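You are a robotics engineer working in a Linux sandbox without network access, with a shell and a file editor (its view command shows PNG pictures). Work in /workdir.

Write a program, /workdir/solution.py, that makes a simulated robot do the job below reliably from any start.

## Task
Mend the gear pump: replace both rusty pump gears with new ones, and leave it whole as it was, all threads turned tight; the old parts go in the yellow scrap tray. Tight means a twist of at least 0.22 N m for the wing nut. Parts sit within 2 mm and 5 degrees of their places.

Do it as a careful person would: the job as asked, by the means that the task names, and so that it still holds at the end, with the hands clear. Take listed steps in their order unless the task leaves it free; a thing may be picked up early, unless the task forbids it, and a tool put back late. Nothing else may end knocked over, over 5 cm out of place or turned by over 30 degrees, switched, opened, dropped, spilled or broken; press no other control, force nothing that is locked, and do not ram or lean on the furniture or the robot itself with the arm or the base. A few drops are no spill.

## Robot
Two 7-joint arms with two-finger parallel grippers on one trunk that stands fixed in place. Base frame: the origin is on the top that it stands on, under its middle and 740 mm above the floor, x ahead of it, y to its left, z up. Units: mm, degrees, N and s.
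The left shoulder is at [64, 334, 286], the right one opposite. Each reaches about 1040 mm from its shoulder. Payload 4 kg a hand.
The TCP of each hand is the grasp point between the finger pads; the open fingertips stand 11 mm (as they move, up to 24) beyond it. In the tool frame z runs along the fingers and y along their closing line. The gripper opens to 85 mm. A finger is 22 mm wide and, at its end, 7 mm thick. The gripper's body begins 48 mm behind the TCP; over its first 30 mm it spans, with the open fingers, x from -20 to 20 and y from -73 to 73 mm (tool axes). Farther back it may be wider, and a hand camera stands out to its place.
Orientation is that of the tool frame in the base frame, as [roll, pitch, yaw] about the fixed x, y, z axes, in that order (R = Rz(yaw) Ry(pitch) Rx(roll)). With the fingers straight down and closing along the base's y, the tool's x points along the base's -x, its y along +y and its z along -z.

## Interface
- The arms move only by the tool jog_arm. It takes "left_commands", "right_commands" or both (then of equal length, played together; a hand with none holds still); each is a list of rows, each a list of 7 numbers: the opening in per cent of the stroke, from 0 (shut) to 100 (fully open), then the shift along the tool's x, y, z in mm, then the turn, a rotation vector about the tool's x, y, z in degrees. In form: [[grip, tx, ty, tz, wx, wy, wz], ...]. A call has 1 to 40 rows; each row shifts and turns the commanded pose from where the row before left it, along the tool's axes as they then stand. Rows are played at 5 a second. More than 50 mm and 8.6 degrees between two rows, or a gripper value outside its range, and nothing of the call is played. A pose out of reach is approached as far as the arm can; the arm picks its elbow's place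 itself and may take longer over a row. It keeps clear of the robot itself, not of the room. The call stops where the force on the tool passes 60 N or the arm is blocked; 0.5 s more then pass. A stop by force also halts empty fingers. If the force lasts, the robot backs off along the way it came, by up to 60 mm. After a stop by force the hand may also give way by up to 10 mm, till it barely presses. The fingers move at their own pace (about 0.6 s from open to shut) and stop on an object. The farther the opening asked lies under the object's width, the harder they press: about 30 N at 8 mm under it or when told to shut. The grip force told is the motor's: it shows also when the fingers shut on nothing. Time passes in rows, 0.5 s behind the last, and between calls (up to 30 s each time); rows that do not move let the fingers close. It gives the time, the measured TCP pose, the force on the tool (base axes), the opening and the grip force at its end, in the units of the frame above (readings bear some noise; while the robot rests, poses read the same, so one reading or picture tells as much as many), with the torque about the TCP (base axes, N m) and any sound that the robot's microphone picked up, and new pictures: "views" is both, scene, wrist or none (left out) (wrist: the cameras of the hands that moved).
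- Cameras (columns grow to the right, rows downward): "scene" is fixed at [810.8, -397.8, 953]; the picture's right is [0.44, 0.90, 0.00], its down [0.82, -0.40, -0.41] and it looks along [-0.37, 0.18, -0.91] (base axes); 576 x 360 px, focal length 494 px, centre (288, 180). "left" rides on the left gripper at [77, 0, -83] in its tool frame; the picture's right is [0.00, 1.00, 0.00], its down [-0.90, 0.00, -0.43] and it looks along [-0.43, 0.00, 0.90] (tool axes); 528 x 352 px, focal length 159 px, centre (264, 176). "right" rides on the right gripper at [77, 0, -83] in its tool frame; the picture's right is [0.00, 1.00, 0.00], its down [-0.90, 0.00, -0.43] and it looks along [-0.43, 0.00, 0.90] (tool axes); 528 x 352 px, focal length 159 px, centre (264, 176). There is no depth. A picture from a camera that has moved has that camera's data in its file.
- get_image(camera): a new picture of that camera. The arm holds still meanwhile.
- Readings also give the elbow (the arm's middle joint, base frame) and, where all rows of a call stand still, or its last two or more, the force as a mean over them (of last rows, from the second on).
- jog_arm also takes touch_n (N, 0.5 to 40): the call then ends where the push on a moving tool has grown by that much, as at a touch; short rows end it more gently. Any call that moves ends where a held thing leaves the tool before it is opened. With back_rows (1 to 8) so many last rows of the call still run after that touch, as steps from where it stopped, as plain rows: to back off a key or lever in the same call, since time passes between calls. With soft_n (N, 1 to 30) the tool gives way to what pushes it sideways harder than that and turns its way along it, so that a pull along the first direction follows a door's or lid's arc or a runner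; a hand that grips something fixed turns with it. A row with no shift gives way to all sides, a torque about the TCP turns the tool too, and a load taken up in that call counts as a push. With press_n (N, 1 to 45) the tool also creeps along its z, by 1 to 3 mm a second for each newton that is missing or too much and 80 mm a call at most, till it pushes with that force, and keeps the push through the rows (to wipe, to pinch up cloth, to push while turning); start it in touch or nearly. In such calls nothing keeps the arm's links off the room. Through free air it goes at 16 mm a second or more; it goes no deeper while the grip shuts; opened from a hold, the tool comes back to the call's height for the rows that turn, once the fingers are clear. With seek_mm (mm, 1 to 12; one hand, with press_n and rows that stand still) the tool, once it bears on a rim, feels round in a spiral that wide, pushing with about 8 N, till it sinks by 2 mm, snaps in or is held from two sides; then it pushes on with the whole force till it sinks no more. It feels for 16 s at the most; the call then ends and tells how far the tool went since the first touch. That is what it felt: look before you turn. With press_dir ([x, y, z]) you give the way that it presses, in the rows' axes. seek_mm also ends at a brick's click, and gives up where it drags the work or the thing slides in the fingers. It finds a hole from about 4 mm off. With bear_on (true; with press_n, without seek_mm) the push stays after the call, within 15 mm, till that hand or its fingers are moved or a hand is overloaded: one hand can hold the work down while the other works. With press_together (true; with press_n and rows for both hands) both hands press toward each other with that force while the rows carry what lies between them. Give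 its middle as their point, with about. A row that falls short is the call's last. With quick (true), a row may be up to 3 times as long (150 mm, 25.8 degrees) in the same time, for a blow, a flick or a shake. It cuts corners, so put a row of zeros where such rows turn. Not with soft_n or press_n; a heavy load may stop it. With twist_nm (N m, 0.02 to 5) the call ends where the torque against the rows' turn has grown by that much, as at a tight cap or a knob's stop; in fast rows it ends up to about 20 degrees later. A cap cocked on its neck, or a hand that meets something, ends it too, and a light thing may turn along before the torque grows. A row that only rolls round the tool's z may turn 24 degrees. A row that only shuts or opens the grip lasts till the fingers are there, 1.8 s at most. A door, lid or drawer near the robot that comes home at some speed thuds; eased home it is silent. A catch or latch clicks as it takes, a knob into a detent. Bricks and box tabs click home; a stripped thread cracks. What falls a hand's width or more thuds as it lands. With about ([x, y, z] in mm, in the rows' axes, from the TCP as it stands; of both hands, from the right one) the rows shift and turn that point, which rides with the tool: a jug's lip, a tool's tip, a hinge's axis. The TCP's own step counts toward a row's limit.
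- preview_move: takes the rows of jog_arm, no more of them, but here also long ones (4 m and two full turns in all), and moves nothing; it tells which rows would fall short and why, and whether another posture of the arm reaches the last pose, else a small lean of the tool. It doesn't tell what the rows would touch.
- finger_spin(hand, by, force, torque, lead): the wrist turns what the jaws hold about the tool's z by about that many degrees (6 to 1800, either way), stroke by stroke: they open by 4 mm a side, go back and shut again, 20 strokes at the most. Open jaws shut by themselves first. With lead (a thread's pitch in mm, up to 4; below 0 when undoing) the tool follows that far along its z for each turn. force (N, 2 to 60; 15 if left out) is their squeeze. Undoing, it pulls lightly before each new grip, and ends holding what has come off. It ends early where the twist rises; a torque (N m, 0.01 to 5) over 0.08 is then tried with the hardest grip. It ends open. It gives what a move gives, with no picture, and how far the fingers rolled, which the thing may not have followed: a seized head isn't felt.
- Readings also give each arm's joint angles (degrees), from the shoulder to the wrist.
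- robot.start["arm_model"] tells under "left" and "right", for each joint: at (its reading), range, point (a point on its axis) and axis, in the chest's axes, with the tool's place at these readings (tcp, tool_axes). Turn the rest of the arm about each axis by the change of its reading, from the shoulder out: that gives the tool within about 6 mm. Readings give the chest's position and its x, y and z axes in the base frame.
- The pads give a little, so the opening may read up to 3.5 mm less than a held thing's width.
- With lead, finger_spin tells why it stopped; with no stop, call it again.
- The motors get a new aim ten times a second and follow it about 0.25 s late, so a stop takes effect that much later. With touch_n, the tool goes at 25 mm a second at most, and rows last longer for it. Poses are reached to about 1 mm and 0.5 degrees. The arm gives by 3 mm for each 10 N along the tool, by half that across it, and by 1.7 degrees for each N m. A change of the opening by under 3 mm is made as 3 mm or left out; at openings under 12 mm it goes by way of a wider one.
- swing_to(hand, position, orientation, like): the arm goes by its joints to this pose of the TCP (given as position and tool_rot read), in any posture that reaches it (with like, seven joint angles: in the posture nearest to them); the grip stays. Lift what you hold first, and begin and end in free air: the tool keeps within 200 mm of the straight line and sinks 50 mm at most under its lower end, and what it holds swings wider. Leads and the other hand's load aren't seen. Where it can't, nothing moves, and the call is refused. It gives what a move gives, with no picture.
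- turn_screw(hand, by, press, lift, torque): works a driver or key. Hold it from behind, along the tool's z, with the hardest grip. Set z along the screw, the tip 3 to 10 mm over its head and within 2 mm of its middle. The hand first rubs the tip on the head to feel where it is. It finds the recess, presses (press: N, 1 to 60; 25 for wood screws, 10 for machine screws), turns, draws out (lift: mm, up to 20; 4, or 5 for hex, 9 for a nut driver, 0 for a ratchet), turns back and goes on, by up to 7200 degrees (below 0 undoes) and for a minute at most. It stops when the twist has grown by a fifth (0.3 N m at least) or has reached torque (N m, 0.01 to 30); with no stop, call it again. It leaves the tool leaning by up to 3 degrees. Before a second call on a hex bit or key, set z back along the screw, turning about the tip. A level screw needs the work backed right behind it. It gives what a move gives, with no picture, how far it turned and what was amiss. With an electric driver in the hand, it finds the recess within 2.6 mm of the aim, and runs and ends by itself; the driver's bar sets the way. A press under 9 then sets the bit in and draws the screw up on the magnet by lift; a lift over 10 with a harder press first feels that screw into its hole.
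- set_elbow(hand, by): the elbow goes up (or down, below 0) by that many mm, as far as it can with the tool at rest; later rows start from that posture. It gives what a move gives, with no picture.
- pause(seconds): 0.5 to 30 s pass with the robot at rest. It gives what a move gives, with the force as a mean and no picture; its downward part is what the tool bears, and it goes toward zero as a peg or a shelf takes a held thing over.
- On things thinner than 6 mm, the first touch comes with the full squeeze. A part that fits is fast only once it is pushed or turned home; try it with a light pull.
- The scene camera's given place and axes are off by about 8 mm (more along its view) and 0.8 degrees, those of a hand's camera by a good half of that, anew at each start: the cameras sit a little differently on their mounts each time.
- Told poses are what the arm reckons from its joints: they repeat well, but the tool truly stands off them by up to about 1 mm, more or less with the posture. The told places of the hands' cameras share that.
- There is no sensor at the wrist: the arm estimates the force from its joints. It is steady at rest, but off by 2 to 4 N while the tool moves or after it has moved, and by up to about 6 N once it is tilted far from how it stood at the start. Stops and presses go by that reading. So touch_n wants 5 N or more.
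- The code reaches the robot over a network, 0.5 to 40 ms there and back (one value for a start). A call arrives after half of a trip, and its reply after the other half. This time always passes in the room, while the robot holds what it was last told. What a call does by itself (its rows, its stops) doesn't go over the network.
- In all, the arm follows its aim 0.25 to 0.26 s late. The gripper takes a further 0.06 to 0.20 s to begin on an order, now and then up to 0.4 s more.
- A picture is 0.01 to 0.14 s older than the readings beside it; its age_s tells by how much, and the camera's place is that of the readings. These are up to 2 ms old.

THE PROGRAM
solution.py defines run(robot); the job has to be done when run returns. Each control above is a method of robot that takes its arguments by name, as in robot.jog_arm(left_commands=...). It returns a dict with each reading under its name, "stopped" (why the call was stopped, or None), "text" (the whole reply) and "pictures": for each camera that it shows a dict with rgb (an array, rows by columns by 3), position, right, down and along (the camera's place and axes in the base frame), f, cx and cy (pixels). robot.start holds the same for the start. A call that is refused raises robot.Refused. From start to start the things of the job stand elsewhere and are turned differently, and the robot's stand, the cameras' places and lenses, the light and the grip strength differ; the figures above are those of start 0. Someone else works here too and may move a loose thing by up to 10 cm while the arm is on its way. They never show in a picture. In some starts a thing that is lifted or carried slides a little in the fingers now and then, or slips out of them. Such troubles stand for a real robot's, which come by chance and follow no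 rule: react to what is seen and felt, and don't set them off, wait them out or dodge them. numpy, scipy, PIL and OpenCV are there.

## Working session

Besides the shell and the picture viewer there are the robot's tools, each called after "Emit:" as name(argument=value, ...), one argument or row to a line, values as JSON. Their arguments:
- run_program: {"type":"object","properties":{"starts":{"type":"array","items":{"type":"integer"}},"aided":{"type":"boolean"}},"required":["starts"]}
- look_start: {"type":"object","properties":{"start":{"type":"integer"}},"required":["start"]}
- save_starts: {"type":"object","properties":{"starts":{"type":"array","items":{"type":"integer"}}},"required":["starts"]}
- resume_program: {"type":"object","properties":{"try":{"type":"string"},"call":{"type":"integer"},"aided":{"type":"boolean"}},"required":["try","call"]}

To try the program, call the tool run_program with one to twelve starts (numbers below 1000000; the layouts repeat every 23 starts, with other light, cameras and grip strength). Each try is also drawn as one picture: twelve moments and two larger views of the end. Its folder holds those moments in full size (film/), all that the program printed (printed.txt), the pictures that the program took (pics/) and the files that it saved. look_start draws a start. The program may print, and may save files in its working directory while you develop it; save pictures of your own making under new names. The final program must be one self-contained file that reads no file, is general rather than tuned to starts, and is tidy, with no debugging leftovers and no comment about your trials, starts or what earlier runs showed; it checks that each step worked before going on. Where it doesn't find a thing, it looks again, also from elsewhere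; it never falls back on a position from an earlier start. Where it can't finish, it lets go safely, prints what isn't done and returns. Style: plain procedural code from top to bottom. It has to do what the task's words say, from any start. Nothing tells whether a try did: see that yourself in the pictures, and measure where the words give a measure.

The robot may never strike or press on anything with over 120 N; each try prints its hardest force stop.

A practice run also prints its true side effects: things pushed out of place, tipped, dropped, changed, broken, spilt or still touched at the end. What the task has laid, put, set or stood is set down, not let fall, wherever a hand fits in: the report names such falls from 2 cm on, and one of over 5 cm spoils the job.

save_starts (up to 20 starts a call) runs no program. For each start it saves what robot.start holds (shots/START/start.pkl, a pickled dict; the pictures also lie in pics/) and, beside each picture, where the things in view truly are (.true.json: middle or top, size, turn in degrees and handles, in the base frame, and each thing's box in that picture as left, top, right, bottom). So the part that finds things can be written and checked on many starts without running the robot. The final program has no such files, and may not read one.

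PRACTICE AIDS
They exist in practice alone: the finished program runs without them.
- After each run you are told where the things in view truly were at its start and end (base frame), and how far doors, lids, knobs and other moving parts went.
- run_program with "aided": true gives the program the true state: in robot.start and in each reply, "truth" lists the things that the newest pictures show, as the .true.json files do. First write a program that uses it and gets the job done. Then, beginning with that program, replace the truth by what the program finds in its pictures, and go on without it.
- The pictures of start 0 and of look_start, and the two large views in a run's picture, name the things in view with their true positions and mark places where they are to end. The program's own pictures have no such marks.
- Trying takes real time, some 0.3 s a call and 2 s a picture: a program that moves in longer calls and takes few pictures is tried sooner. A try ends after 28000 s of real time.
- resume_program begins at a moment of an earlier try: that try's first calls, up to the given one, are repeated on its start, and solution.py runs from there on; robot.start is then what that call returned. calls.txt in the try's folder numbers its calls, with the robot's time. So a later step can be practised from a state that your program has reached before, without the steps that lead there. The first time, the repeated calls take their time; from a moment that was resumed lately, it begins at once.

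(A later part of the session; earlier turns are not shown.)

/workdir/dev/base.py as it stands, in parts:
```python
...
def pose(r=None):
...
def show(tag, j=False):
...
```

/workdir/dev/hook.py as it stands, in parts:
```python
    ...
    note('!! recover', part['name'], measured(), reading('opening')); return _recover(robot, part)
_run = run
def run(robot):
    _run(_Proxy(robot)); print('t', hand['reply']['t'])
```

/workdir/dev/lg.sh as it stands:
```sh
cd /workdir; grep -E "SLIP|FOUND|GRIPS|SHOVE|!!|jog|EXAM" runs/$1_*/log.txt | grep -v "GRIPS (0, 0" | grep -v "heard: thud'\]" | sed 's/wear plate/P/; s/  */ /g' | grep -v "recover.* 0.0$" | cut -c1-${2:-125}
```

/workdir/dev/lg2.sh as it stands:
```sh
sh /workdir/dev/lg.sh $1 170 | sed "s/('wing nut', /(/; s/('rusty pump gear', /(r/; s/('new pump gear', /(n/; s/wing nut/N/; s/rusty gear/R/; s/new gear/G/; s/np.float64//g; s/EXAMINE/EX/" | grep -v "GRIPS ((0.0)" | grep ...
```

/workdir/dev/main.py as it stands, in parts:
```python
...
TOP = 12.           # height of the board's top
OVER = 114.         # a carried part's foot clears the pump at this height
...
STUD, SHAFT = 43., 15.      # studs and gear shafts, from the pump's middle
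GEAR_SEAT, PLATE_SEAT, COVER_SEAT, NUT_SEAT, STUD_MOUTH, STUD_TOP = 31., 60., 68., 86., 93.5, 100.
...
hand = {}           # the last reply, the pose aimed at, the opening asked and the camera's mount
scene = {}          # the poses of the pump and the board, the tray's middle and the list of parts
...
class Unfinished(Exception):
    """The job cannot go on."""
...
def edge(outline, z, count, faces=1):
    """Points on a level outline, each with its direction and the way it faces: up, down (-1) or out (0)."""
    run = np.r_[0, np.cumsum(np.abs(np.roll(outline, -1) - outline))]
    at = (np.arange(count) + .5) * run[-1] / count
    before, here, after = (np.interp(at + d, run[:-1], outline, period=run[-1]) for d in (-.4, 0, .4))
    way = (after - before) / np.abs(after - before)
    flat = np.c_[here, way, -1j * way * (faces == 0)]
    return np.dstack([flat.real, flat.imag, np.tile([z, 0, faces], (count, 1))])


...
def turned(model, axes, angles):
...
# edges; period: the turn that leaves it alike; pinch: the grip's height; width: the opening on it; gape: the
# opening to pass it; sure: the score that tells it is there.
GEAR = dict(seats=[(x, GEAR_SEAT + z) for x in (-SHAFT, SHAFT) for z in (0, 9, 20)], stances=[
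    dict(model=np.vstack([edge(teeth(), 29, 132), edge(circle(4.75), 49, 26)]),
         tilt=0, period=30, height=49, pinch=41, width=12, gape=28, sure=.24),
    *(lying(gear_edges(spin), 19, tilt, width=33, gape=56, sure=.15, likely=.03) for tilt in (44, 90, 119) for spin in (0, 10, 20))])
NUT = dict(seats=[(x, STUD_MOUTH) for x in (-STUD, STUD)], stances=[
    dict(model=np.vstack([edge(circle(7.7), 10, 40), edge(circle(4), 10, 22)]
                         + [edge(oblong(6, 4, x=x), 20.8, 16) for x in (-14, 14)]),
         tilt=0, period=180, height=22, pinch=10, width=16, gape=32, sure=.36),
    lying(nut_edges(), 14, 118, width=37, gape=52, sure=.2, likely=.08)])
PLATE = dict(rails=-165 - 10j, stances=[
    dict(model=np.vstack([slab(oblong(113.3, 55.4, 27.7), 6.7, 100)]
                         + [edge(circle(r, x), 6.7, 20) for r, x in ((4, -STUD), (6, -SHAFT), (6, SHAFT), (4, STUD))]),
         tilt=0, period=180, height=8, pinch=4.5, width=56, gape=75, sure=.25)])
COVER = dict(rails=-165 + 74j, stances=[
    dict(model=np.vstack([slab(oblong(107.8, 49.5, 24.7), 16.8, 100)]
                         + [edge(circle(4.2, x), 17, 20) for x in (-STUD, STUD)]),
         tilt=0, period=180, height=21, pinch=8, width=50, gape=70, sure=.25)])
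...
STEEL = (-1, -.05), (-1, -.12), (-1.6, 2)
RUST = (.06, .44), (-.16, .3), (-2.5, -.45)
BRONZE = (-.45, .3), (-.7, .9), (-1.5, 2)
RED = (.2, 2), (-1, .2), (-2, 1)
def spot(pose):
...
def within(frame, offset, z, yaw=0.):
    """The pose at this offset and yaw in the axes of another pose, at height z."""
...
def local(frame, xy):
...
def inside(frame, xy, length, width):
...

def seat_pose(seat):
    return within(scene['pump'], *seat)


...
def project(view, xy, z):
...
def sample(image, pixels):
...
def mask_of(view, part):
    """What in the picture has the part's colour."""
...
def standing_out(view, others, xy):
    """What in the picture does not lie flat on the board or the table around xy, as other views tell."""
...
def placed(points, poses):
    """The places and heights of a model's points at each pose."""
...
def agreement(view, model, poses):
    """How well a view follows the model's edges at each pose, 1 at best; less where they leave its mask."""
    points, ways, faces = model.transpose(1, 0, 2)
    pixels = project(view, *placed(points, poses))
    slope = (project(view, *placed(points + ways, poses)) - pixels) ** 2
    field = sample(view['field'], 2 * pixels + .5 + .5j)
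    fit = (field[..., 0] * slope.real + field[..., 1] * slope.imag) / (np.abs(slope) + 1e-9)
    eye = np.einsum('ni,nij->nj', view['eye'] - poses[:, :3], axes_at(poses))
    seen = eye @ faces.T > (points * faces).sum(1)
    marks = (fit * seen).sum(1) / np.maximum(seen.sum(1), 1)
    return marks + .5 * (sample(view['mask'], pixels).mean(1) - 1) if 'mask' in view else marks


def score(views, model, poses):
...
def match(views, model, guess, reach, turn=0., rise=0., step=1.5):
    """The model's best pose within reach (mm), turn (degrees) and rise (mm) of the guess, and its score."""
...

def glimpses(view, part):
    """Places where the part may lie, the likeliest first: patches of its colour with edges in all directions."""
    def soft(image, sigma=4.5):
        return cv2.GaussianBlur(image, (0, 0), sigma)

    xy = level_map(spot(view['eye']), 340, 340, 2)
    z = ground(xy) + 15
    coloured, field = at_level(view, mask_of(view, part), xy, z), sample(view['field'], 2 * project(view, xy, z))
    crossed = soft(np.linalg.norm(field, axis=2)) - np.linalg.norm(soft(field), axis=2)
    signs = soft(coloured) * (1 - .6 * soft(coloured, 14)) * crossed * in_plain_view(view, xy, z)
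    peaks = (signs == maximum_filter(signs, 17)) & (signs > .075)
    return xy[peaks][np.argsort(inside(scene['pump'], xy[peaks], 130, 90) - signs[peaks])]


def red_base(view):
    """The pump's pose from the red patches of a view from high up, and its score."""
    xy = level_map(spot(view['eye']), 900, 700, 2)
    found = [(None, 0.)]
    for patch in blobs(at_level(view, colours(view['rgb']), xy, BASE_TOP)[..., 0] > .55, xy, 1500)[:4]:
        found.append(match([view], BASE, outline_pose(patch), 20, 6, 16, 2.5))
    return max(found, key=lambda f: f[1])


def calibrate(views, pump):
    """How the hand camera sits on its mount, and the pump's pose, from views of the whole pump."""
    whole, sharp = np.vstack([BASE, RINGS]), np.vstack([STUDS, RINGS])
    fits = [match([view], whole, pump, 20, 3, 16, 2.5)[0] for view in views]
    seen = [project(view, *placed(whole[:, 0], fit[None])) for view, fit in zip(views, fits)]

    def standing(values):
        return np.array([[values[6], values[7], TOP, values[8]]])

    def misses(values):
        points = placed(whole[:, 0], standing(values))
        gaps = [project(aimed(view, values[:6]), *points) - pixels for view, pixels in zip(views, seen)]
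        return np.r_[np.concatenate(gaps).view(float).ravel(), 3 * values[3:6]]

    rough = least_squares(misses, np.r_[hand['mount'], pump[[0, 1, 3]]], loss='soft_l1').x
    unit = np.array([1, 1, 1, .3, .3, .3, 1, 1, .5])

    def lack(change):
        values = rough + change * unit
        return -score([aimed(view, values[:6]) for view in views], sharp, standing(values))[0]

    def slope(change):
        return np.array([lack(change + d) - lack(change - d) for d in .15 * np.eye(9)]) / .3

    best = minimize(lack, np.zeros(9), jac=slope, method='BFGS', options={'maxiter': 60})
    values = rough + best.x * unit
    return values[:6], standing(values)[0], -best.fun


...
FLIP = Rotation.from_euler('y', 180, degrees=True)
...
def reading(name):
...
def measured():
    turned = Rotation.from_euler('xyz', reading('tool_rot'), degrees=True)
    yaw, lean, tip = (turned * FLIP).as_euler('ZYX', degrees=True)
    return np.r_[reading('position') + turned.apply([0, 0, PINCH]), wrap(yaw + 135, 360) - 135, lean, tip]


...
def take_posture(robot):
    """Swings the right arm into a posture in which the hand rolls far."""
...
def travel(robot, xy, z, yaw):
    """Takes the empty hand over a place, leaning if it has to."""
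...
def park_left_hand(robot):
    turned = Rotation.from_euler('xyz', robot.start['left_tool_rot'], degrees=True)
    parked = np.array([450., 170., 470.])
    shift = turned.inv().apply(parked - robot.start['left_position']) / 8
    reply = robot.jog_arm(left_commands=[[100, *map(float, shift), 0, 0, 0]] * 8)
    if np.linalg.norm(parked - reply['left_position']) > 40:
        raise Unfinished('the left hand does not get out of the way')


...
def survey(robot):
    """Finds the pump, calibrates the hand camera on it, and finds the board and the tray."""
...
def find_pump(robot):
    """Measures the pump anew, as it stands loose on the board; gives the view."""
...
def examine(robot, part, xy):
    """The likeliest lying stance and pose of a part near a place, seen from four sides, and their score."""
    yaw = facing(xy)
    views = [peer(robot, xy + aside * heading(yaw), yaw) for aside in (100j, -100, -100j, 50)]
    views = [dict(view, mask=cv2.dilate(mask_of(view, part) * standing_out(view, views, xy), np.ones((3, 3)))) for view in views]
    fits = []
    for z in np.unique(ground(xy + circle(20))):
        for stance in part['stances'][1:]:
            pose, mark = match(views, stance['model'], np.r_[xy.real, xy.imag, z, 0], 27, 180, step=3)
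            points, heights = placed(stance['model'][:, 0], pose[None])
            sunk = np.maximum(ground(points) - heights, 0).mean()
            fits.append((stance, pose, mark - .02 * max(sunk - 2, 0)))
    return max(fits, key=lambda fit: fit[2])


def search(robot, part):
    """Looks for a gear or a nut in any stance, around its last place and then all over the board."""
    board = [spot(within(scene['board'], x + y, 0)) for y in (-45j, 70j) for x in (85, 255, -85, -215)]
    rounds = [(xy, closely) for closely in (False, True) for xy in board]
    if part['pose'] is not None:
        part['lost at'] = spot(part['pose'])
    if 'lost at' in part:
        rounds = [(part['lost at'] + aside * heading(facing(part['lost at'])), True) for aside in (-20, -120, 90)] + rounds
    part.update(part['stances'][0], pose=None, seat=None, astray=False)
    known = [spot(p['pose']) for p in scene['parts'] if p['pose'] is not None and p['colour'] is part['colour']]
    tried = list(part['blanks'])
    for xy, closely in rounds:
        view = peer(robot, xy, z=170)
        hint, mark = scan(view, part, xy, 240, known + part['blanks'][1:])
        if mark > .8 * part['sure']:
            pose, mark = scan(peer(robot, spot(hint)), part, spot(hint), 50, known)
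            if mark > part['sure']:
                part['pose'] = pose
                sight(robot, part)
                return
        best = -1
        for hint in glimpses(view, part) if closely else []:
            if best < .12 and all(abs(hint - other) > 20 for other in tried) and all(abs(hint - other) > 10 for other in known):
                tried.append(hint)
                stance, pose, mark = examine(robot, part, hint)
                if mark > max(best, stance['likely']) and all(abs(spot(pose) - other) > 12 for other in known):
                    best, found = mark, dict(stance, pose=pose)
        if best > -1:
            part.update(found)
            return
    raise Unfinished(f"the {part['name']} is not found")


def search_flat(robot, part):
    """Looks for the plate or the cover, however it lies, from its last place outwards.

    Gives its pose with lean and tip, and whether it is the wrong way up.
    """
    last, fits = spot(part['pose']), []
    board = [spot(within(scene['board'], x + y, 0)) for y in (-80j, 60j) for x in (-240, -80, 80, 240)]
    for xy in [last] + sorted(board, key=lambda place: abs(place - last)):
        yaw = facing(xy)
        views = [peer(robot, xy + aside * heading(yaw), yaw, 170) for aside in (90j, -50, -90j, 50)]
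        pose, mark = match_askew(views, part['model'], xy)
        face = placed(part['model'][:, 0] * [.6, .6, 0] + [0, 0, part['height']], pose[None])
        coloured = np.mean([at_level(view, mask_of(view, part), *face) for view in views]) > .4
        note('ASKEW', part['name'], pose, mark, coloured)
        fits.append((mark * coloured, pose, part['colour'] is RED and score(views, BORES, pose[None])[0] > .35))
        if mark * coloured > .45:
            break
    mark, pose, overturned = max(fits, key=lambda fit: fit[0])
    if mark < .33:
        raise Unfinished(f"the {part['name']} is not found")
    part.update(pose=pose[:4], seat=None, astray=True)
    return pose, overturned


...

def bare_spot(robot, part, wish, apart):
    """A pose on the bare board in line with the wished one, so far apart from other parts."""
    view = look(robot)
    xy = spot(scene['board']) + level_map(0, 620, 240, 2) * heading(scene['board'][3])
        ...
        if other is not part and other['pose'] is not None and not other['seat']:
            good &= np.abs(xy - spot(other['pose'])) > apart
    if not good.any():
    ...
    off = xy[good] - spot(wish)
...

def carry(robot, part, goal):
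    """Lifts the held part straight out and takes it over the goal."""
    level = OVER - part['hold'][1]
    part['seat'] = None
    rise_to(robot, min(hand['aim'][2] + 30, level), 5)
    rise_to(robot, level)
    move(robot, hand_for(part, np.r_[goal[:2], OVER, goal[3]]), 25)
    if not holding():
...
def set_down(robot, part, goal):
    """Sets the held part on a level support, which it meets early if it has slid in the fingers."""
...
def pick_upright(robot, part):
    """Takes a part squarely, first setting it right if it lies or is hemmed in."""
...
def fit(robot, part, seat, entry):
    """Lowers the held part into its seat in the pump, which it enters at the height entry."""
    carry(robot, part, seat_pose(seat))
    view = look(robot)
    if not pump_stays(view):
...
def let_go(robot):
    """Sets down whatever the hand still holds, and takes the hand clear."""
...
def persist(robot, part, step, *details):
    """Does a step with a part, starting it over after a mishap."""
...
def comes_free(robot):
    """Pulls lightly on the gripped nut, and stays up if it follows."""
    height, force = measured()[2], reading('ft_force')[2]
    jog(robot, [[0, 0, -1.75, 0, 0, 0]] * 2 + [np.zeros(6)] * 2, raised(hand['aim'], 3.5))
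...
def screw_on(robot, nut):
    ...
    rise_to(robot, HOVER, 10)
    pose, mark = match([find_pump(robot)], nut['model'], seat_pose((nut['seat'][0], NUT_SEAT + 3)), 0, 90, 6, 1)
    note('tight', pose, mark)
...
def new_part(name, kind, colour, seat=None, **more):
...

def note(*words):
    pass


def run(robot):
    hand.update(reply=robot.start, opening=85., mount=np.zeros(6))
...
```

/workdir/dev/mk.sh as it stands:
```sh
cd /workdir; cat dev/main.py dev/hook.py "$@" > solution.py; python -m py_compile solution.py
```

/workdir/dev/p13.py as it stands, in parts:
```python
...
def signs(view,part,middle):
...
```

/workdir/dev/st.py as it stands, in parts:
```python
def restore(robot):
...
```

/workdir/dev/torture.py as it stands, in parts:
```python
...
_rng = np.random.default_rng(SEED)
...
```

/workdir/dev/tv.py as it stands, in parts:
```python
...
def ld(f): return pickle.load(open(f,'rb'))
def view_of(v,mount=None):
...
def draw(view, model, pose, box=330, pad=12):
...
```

```bash
cd /workdir && cat > dev/t28.py <<'E'
from tv import *
rows=[];ims=[]
for d in sorted(glob.glob('/workdir/runs/02[4-6]_*')+glob.glob('/workdir/runs/03[56]_*')):
    for l in open(d+'/log.txt'):
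        m=re.search(r'== \w+ (.*)',l)
        if m: name=m.group(1)
        m=re.search(r's(\d+) EXAMINE (\(.*?\)) (\d+) \[(.*?)\] ([-0-9.]+)',l)
        if m and name=='new gear' and float(m[5])>-.045:
            n=int(m[1]); xy=complex(m[2]); pose=np.array(m[4].split(),float)
            vs=[view_of(ld(glob.glob(f'{d}/s{k:03d}_*')[0])) for k in range(n-3,n+1)]
            part=dict(colour=STEEL)
            st=max([s for s in GEAR['stances'] if s['tilt']==int(m[3])],key=lambda s:score(vs,s['model'],pose[None])[0])
            P=placed(st['model'][:,0],pose[None]); dl=lambda a:cv2.dilate(a,np.ones((3,3)))
            e=[agreement(v,st['model'],pose[None])[0] for v in vs]
            c=[sample(dl(mask_of(v,part)),project(v,*P)).mean() for v in vs]
            s=[sample(dl(standing_out(v,vs,xy)),project(v,*P)).mean() for v in vs]
            print(d[-13:-10],d[-4:],n,m[3],pose[:3].round(),m[5],'e',np.round(e,2),'c',round(float(np.mean(c)),2),'s',round(float(np.mean(s)),2))
            if d[-13:-10]!='035' and .05<float(m[5])<.11:
                for v in vs: ims.append(cv2.resize(draw(v,st['model'],pose,220,8),(220,220)))
cv2.imwrite('/workdir/v/m.png',np.vstack([np.hstack(ims[i:i+4]) for i in range(0,len(ims),4)]))
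E
cd dev && python t28.py
```

```text
024 1021 51 90 [ 526. -315.   12.] 0.12 e [0.25 0.12 0.43 0.04] c 0.9 s 0.92
025 1019 51 90 [ 635. -312.   12.] 0.18 e [0.4  0.06 0.35 0.17] c 0.88 s 0.99
025 1019 58 90 [ 635. -312.   12.] 0.13 e [0.38 0.02 0.18 0.22] c 0.88 s 0.99
025 1019 65 90 [ 635. -312.   12.] 0.14 e [0.37 0.07 0.15 0.26] c 0.87 s 0.99
026 1029 68 119 [ 789. -282.   12.] 0.10 e [0.21 0.22 0.19 0.13] c 0.83 s 0.99
026 1029 81 90 [ 487. -272.   12.] 0.20 e [0.23 0.39 0.21 0.49] c 0.75 s 0.99
026 1030 52 90 [ 711. -316.   12.] 0.07 e [0.12 0.22 0.16 0.12] c 0.83 s 1.0
035 1034 90 119 [ 550. -181.   50.] 0.11 e [0.13 0.38 0.01 0.08] c 0.93 s 1.0
035 1034 94 119 [ 551. -176.   60.] 0.08 e [0.42 0.09 0.05 0.07] c 0.83 s 0.97
035 1034 110 90 [ 517. -282.   12.] 0.16 e [0.18 0.11 0.19 0.45] c 0.85 s 0.99
035 1034 116 90 [ 518. -280.   12.] 0.12 e [0.17 0.12 0.17 0.3 ] c 0.85 s 1.0
035 1034 147 90 [ 537. -314.   12.] 0.03 e [0.14 0.56 0.06 0.6 ] c 0.66 s 0.55
035 1034 159 90 [ 549. -290.   12.] 0.19 e [0.11 0.47 0.18 0.46] c 0.79 s 0.99
035 1034 172 119 [ 709. -252.   12.] 0.19 e [0.25 0.33 0.19 0.27] c 0.87 s 0.98
035 1034 184 90 [ 530. -272.   12.] 0.21 e [0.18 0.44 0.24 0.41] c 0.8 s 0.99
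035 1034 216 119 [ 496. -178.   50.] -0.04 e [0.12 0.3  0.17 0.11] c 0.57 s 0.95
035 1034 220 90 [ 563. -180.   60.] 0.01 e [0.4  0.12 0.39 0.08] c 0.52 s 0.97
035 1034 224 90 [ 500. -178.   50.] -0.03 e [ 0.07 -0.16  0.03  0.26] c 0.58 s 0.99
035 1034 228 90 [ 544. -198.   60.] -0.03 e [0.02 0.46 0.08 0.42] c 0.46 s 0.94
035 1034 233 44 [ 680. -341.   12.] 0.03 e [0.12 0.25 0.03 0.17] c 0.82 s 0.9
035 1034 267 119 [ 486. -184.   60.] -0.03 e [0.25 0.16 0.16 0.05] c 0.56 s 0.96
035 1034 307 119 [137. -58.  12.] 0.02 e [0.03 0.2  0.02 0.12] c 0.99 s 0.86
035 1034 352 90 [ 538. -170.   60.] -0.03 e [0.02 0.58 0.03 0.5 ] c 0.37 s 0.92
035 1034 356 90 [ 544. -198.   60.] -0.01 e [0.01 0.47 0.09 0.41] c 0.48 s 0.94
035 1034 361 90 [ 686. -346.    0.] -0.03 e [ 0.25  0.02  0.2  -0.07] c 0.88 s 0.83
035 1034 395 119 [ 485. -184.   60.] -0.03 e [0.17 0.34 0.15 0.06] c 0.58 s 0.95
035 1034 434 119 [142. -58.  12.] 0.00 e [0.01 0.16 0.1  0.11] c 0.99 s 0.83
036 1012 46 119 [ 684. -299.   12.] 0.10 e [0.21 0.24 0.16 0.18] c 0.81 s 0.96
036 1012 62 44 [ 438. -285.   12.] 0.08 e [0.24 0.08 0.17 0.23] c 0.82 s 0.96
036 1017 51 90 [ 660. -293.   12.] 0.14 e [0.18 0.13 0.09 0.44] c 0.86 s 0.99
036 1017 58 90 [ 457. -284.   12.] 0.21 e [0.17 0.47 0.23 0.34] c 0.82 s 0.99
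036 1020 51 90 [ 549. -290.   12.] 0.10 e [0.17 0.12 0.24 0.24] c 0.82 s 0.99
036 1020 55 90 [ 541. -300.   12.] -0.00 e [0.06 0.08 0.4  0.41] c 0.54 s 0.74
```

View /workdir/v/m.png

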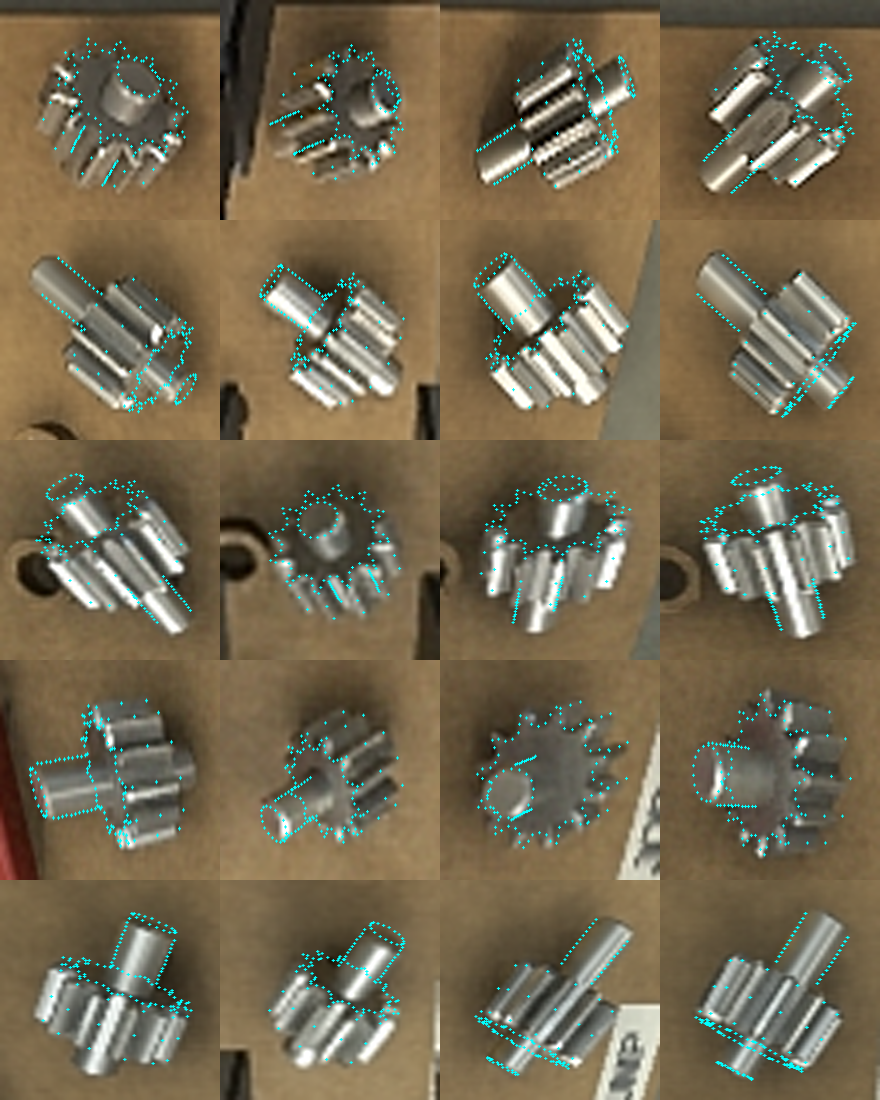

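```bash
cd /workdir && python - <<'E'
s=open('dev/main.py').read()
def rep(a,b):
    global s
    assert s.count(a)==1,(s.count(a),a)
    s=s.replace(a,b)
rep("""        best = -1
        for hint in glimpses""","""        best, tried = -1, tried if closely else list(part['blanks'])
        for hint in glimpses""")
rep('''def carry(robot, part, goal):
    """Lifts the held part straight out and takes it over the goal."""
    level = OVER - part['hold'][1]
''','''def carry(robot, part, goal, height=OVER):
    """Lifts the held part straight out and takes it over the goal."""
    level = height - part['hold'][1]
''')
rep("np.r_[goal[:2], OVER, goal[3]]), 25)","np.r_[goal[:2], height, goal[3]]), 25)")
rep("""    carry(robot, part, seat_pose(seat))
""","""    height = min(entry + 18, OVER)
    if height < OVER:       # a gear comes in low, from the side and between the studs
        side = np.copysign(80, local(scene['pump'], spot(hand['aim'])).imag)
        carry(robot, part, seat_pose((seat[0] + 1j * side, *seat[1:])), height)
    carry(robot, part, seat_pose(seat), height)
""")
open('dev/main.py','w').write(s)
E
cat > dev/x7.py <<'E'

# ---- new gears: slips along the real low path
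def trial(robot, part, seat, state):
    if state:
        find_pump(robot); pick_upright(robot, part); state.clear()
        far = abs(spot(part['pose']) - spot(seat_pose(seat)) + 80j) + 70
        _D['cur'] = {'slip': ('xy', max(_rng.uniform(.3, 1) * far - 20, 1)), 'z': 0., 'xy': 0.}
        fit(robot, part, seat, PLATE_SEAT)
    pick_upright(robot, part); set_down(robot, part, np.r_[700, -290, TOP, 0])
def mend(robot):
    P = restore(robot); nuts, (cover, plate), rusty, fresh = P[:2], P[2:4], P[4:6], P[6:]
    persist(robot, plate, locate)
    for gear in rusty:
        persist(robot, gear, throw_out)
    persist(robot, fresh[1], put_in, (-SHAFT, GEAR_SEAT, 0), PLATE_SEAT)
    seat = (SHAFT, GEAR_SEAT, 15 - fresh[1]['seat'][2])
    for k in range(7):
        persist(robot, fresh[0], trial, seat, [1])
    persist(robot, fresh[0], put_in, seat, PLATE_SEAT)
E
sh dev/mk.sh dev/inj.py dev/st.py dev/torture.py dev/x7.py && echo ok
```

```text
ok
```

Emit:
resume_program(
  try="026_start1034",
  call=251,
  aided=true,
)

```text
start 1034: the program ran to its end; ended at 1729 s after 752 calls; force stops 0; side effects: none; picture: runs/037_start1034/film.png
truly, at the start (base frame, mm): new pump gear middle [695.0, -261.0, 37.0], turned 119.0 degrees; new pump gear middle [688.0, -340.0, 37.0], turned 130.0 degrees; bronze wear plate middle [525.0, -183.0, 64.0], turned 0.0 degrees; red pump cover middle [525.0, -183.0, 79.0], turned 0.0 degrees; wing nut middle [482.0, -183.0, 97.0], turned 0.0 degrees; wing nut middle [568.0, -183.0, 97.0], turned 0.0 degrees; scrap top [740.0, -140.0, 16.0], turned 0.0 degrees; gear pump leaflet middle [633.0, 120.0, 133.0], turned 8.0 degrees; red pump body middle [525.0, -183.0, 56.0], turned 0.0 degrees; gear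 pump job board middle [525.0, -195.0, 11.0], turned 0.0 degrees
truly, at the end (base frame, mm): new pump gear middle [540.0, -184.0, 56.0], turned -17.0 degrees; new pump gear middle [510.0, -183.0, 56.0], turned 122.0 degrees; bronze wear plate middle [361.0, -204.0, 26.0], turned 0.0 degrees; red pump cover middle [360.0, -120.0, 33.0], turned 0.0 degrees; wing nut middle [526.0, -79.0, 23.0], turned -13.0 degrees; wing nut middle [591.0, -79.0, 23.0], turned 1.0 degrees; rusty pump gear middle [696.0, -169.0, 41.0], turned 0.0 degrees; rusty pump gear middle [704.0, -122.0, 41.0], turned 13.0 degrees; scrap top [740.0, -140.0, 16.0], turned 0.0 degrees; red pump body middle [525.0, -184.0, 56.0], turned 0.0 degrees; gear pump job board middle [525.0, -195.0, 11.0], turned 0.0 degrees; yellow scrap tray middle [740.0, -140.0, 26.0], turned 0.0 degrees; gear pump leaflet middle [633.0, 120.0, 133.0], turned 8.0 degrees
new gear: the held thing left the tool
new gear: the held thing left the tool
new gear: the held thing left the tool
new gear: the held thing left the tool
new gear: the held thing left the tool
new gear: stopped in row 3 (right hand): the held thing left the tool; the commanded pose is now the measured one
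new gear: the held thing left the tool
The pump is mended.
t 1729.3
```

```bash
cd /workdir; cp dev/main.py dev/main_v10.py; sh dev/lg2.sh 037 | grep -vE "EX .*\] -0\.[0-9]+ " | head -50
```

```text
 387.4 GRIPS 0 []
 387.4 SHOVE P True (491-267j) 12.26 (-15-26j)
 437.9 GRIPS 22 [(75, 0, 0), (75, 10, 0), (75, 20, 0), (75, 30, 0)]
 603.5 SLIP G [607.8, -263.4, 135.0]
 634.3 s035 EX (547-331j) 90 [ 518.1 -336.2 0. 153.6] 0.10 ([526.0, -332.0, 29.0], 90)
 674.8 SHOVE G False (496-358j) 14.0 (30+30j)
 717.9 s048 EX (554-327j) 90 [ 553.9 -314.9 12. -45.6] 0.07 ([549.0, -311.0, 29.0], 90)
 775.8 s060 EX (504-197j) 119 [ 509.6 -175.5 50. -148.6] 0.10 ([510.0, -184.0, 56.0], 0)
 857.4 FOUND G 0 [ 526.4 -293.6 12. 15.3] (n[525.0, -294.0, 37.0], 0, [12.0, 61.0])
 901.1 SLIP G [586.3, -271.9, 134.5]
 910.0 FOUND G 0 [ 604.4 -273.4 12. 2.8] (n[603.0, -273.0, 37.0], 0, [12.0, 61.0])
 955.2 SLIP G [540.7, -223.9, 135.3]
 968.6 s086 EX (555-300j) 119 [ 558. -297.6 12. 150.6] 0.18 ([560.0, -299.0, 29.0], 119)
1023.6 s094 EX (517-291j) 44 [ 520.6 -290.1 12. -60. ] 0.09 ([517.0, -288.0, 33.0], 45)
1076.0 s106 EX (559-329j) 90 [ 527.8 -313.4 12. -88.8] 0.01 ([517.0, -288.0, 33.0], 45)
1095.9 s110 EX (513-329j) 90 [ 521.8 -313. 0. -88.6] 0.02 ([517.0, -288.0, 33.0], 45)
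1114.0 s114 EX (507-193j) 90 [ 512.7 -183.8 60. -180.8] 0.03 ([510.0, -184.0, 56.0], 0)
1250.5 SLIP G [517.4, -260.7, 134.3]
1260.5 FOUND G 0 [ 527. -260. 12. 16.3] (n[526.0, -260.0, 37.0], 0, [12.0, 61.0])
1304.6 SLIP G [608.8, -275.7, 135.1]
1313.5 FOUND G 0 [ 626.6 -277.8 12. 11.8] (n[625.0, -278.0, 37.0], 0, [12.0, 61.0])
1356.2 jog rise_to-move [700.7, -290.7, 135.2] [-1.5, -0.8, 0.2] -0.12 0.0 ['stopped in row 3 (right hand): th
1367.9 s148 EX (679-261j) 119 [ 680.9 -252.8 12. -80.6] 0.13 ([679.0, -250.0, 28.0], 118)
1422.0 s156 EX (522-284j) 44 [ 526.8 -286.2 12. -85.3] 0.09 ([525.0, -283.0, 33.0], 45)
1456.6 s164 EX (558-330j) 90 [ 528.3 -313.2 12. -90.4] 0.00 ([525.0, -283.0, 33.0], 45)
1515.0 s176 EX (510-194j) 90 [ 499.9 -185.3 50. 143.4] 0.11 ([510.0, -184.0, 56.0], 0)
1660.7 SLIP G [541.2, -263.7, 134.8]
1670.2 FOUND G 0 [ 555.2 -266.5 12. 6.9] (n[554.0, -266.0, 37.0], 0, [12.0, 61.0])
```

View /workdir/runs/037_start1034/film.png

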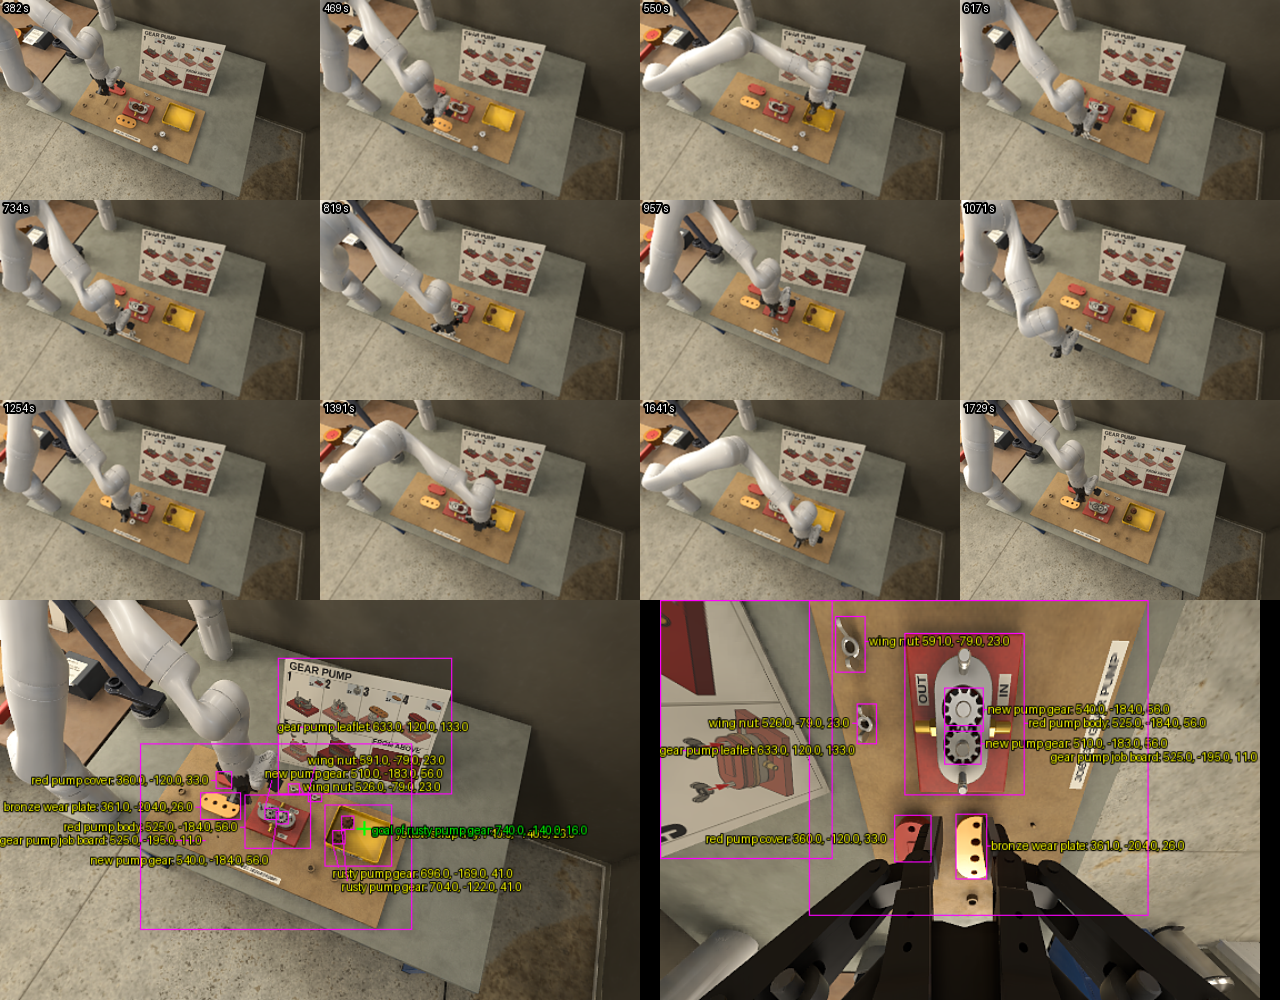

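```bash
cd /workdir && python - <<'E'
import re
s=open('dev/main.py').read()
def rep(a,b):
    global s
    assert s.count(a)==1,(s.count(a),a)
    s=s.replace(a,b)
rep('''def glimpses(view, part):
    """Places where the part may lie, the likeliest first: patches of its colour with edges in all directions."""''',
'''def glimpses(view, part, on_pump):
    """Places on or off the pump where the part may lie, the likeliest first: its colour, with edges in all directions."""''')
rep("""    peaks = (signs == maximum_filter(signs, 17)) & (signs > .075)
    return xy[peaks][np.argsort(inside(scene['pump'], xy[peaks], 130, 90) - signs[peaks])]
""","""    peaks = (signs == maximum_filter(signs, 17)) & (signs > .075) & (inside(scene['pump'], xy, 130, 90) == on_pump)
    return xy[peaks][np.argsort(-signs[peaks])]
""")
rep("""    rounds = [(xy, closely) for closely in (False, True) for xy in board]
""","""    rounds = [(xy, False) for xy in board] + [(xy, True) for xy in [spot(scene['pump'])] + board]
""")
a=s[s.index("        best, tried = -1, tried"):s.index('''    raise Unfinished(f"the {part['name']} is not found")''')]
rep(a,"""        if not closely:
            tried = list(part['blanks'])
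            continue
        best, found = 0, None
        for hint in glimpses(view, part, xy == spot(scene['pump'])):
            if best < .03 and apart(hint, tried, 20) and apart(hint, known, 10):
                tried.append(hint)
                stance, pose, mark = examine(robot, part, hint)
                if mark - stance['likely'] > best and apart(spot(pose), known, 16):
                    best, found = mark - stance['likely'], dict(stance, pose=pose)
        if found:
            part.update(found)
            return
""")
rep("""def seat_pose(seat):""","""def apart(xy, places, distance):
    return all(abs(xy - place) > distance for place in places)


def seat_pose(seat):""")
rep('''def bare_spot(robot, part, wish, apart):
    """A pose on the bare board in line with the wished one, so far apart from other parts."""''','''def bare_spot(robot, part, wish, distance):
    """A pose on the bare board in line with the wished one, at least this distance from other parts."""''')
rep("spot(other['pose'])) > apart","spot(other['pose'])) > distance")
rep('''def note(*words):
    pass


''','')
s=re.sub(r"\n *note\(.*\)(?=\n)","",s)
rep("height, force = measured()[2], reading('ft_force')[2]","height = measured()[2]")
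rep("""    pose, mark = match([find_pump(robot)], nut['model'], seat_pose((nut['seat'][0], NUT_SEAT + 3)), 0, 90, 6, 1)""",
"""    pose, _ = match([find_pump(robot)], nut['model'], seat_pose((nut['seat'][0], NUT_SEAT + 3)), 0, 90, 6, 1)""")
rep("""    turned = Rotation.from_euler('xyz', reading('tool_rot'), degrees=True)
    yaw, lean, tip = (turned * FLIP).as_euler('ZYX', degrees=True)
    return np.r_[reading('position') + turned.apply(""","""    turn = Rotation.from_euler('xyz', reading('tool_rot'), degrees=True)
    yaw, lean, tip = (turn * FLIP).as_euler('ZYX', degrees=True)
    return np.r_[reading('position') + turn.apply(""")
rep("    turned = Rotation.from_euler('xyz', robot.start","    turn = Rotation.from_euler('xyz', robot.start")
rep("shift = turned.inv()","shift = turn.inv()")
rep("""# opening to pass it; sure: the score that tells it is there.""","""# opening to pass it; sure: the score that tells it is there; likely: the score that makes a closer look worthwhile.""")
a=s[s.index("def mend(robot):"):]
rep(a,'''def mend(robot, to_do):
    """Does the job, striking each stage off the list once it is done."""
    park_left_hand(robot)
    take_posture(robot)
    survey(robot)
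    nuts = [new_part('wing nut', NUT, STEEL, (x, NUT_SEAT, 0), out=0.) for x in (-STUD, STUD)]
    cover = new_part('cover', COVER, RED, (0, COVER_SEAT, 0))
    plate = new_part('wear plate', PLATE, BRONZE, (0, PLATE_SEAT, 0))
    rusty = [new_part('rusty gear', GEAR, RUST, (x, GEAR_SEAT, 0)) for x in (-SHAFT, SHAFT)]
    fresh = [new_part('new gear', GEAR, STEEL) for _ in range(2)]

    for gear in fresh:
        persist(robot, gear, search)
    for gear in fresh:      # the rails have to be free for the cover and the plate
        if inside(within(scene['board'], (cover['rails'] + plate['rails']) / 2, 0), spot(gear['pose']), 170, 250):
            persist(robot, gear, take_off)
    for part in nuts + [cover, plate]:
        persist(robot, part, take_off)
    to_do.pop(0)

    for gear in rusty:
        persist(robot, gear, throw_out)
    to_do.pop(0)

    persist(robot, fresh[0], put_in, (-SHAFT, GEAR_SEAT, 0), PLATE_SEAT)
    persist(robot, fresh[1], put_in, (SHAFT, GEAR_SEAT, 15 - fresh[0]['seat'][2]), PLATE_SEAT)
    to_do.pop(0)

    persist(robot, plate, put_in, (0, PLATE_SEAT, 0), STUD_TOP)
    persist(robot, cover, put_in, (0, COVER_SEAT, 0), STUD_TOP)
    to_do.pop(0)

    for nut, x in zip(nuts, (-STUD, STUD)):
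        persist(robot, nut, fasten, x)
    to_do.pop(0)

    for gear in rusty:
        persist(robot, gear, throw_out)
    travel(robot, spot(scene['pump']), 240, -180)


def run(robot):
    hand.update(reply=robot.start, opening=85., mount=np.zeros(6))
    hand['aim'] = measured()
    scene['parts'] = []
    to_do = ['open the pump', 'put the rusty gears in the tray', 'put the new gears in',
             'put the wear plate and the cover back', 'tighten the wing nuts', 'see that the rusty gears are still in the tray']
    try:
        mend(robot, to_do)
        print('The pump is mended.')
    except (Mishap, Unfinished, robot.Refused) as reason:
        print(f'The job is not finished, as {reason}. Still to do:', '; '.join(to_do))
        try:
            let_go(robot)
        except (Mishap, robot.Refused) as trouble:
            print('The hand is not clear:', trouble)
''')
open('dev/main.py','w').write(s)
h=open('dev/hook.py').read()
h=h.replace("_run = run\n","""def _logged(name, show):
    f = globals()[name]
    def _g(*a, **k):
        r = f(*a, **k); note(*show(r, a)); return r
    globals()[name] = _g
_logged('check_hold', lambda r, a: ('hold', float(r)))
_logged('snug', lambda r, a: ('snug' if r else 'not snug', reading('ft_torque')[2], hand['aim'][3], float(a[1]['out'])))
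_logged('unscrew', lambda r, a: ('free at', float(a[1]['out'])))
_logged('match_askew', lambda r, a: ('ASKEW', r[0], float(r[1])))
_logged('shove', lambda r, a: ('SHOVE', a[1]['name'], hand['aim'][:2]))
_run = run
""")
open('dev/hook.py','w').write(h)
E
grep -n "note" dev/main.py; python - <<'E'
import ast,re
s=open('/workdir/dev/main.py').read(); t=ast.parse(s)
names=[n.name for n in t.body if isinstance(n,(ast.FunctionDef,ast.ClassDef))]+[x.id for n in t.body if isinstance(n,ast.Assign) for g in n.targets for x in ast.walk(g) if isinstance(x,ast.Name)]
loads=[n.id for n in ast.walk(t) if isinstance(n,ast.Name) and isinstance(n.ctx,ast.Load)]
print('unused globals',[n for n in names if n not in loads])
for f in ast.walk(t):
    if isinstance(f,ast.FunctionDef):
        st={n.id for n in ast.walk(f) if isinstance(n,ast.Name) and isinstance(n.ctx,ast.Store)}|{a.arg for a in f.args.args}
        ld={n.id for n in ast.walk(f) if isinstance(n,ast.Name) and isinstance(n.ctx,ast.Load)}
        if st-ld-{'_'}: print(f.name,'unused',st-ld-{'_'})
        if st&set(names): print(f.name,'shadows',st&set(names))
print(max(map(len,s.split('\n'))), s.count('\n'))
E
sh dev/mk.sh && echo built
```

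```text
unused globals []
edge shadows {'run'}
agreement shadows {'fit'}
calibrate shadows {'fit'}
136 1313
built
```

```bash
cd /workdir && python - <<'E'
s=open('dev/main.py').read()
def rep(a,b):
    global s
    assert s.count(a)==1,(s.count(a),a)
    s=s.replace(a,b)
rep("    run = np.r_[0, np.cumsum","    arc = np.r_[0, np.cumsum")
rep("* run[-1] / count","* arc[-1] / count")
rep("run[:-1], outline, period=run[-1]","arc[:-1], outline, period=arc[-1]")
rep("    fit = (field[..., 0]","    accord = (field[..., 0]")
rep("(fit * seen)","(accord * seen)")
rep("fit[None])) for view, fit in zip(views, fits)]","pose[None])) for view, pose in zip(views, fits)]")
rep("key=lambda fit: fit[2]","key=lambda entry: entry[2]")
rep("key=lambda fit: fit[0]","key=lambda entry: entry[0]")
rep("key=lambda f: f[1]","key=lambda entry: entry[1]")
open('dev/main.py','w').write(s)
E
cp dev/main.py dev/main_v11.py; sh dev/mk.sh && echo built
```

```text
built
```

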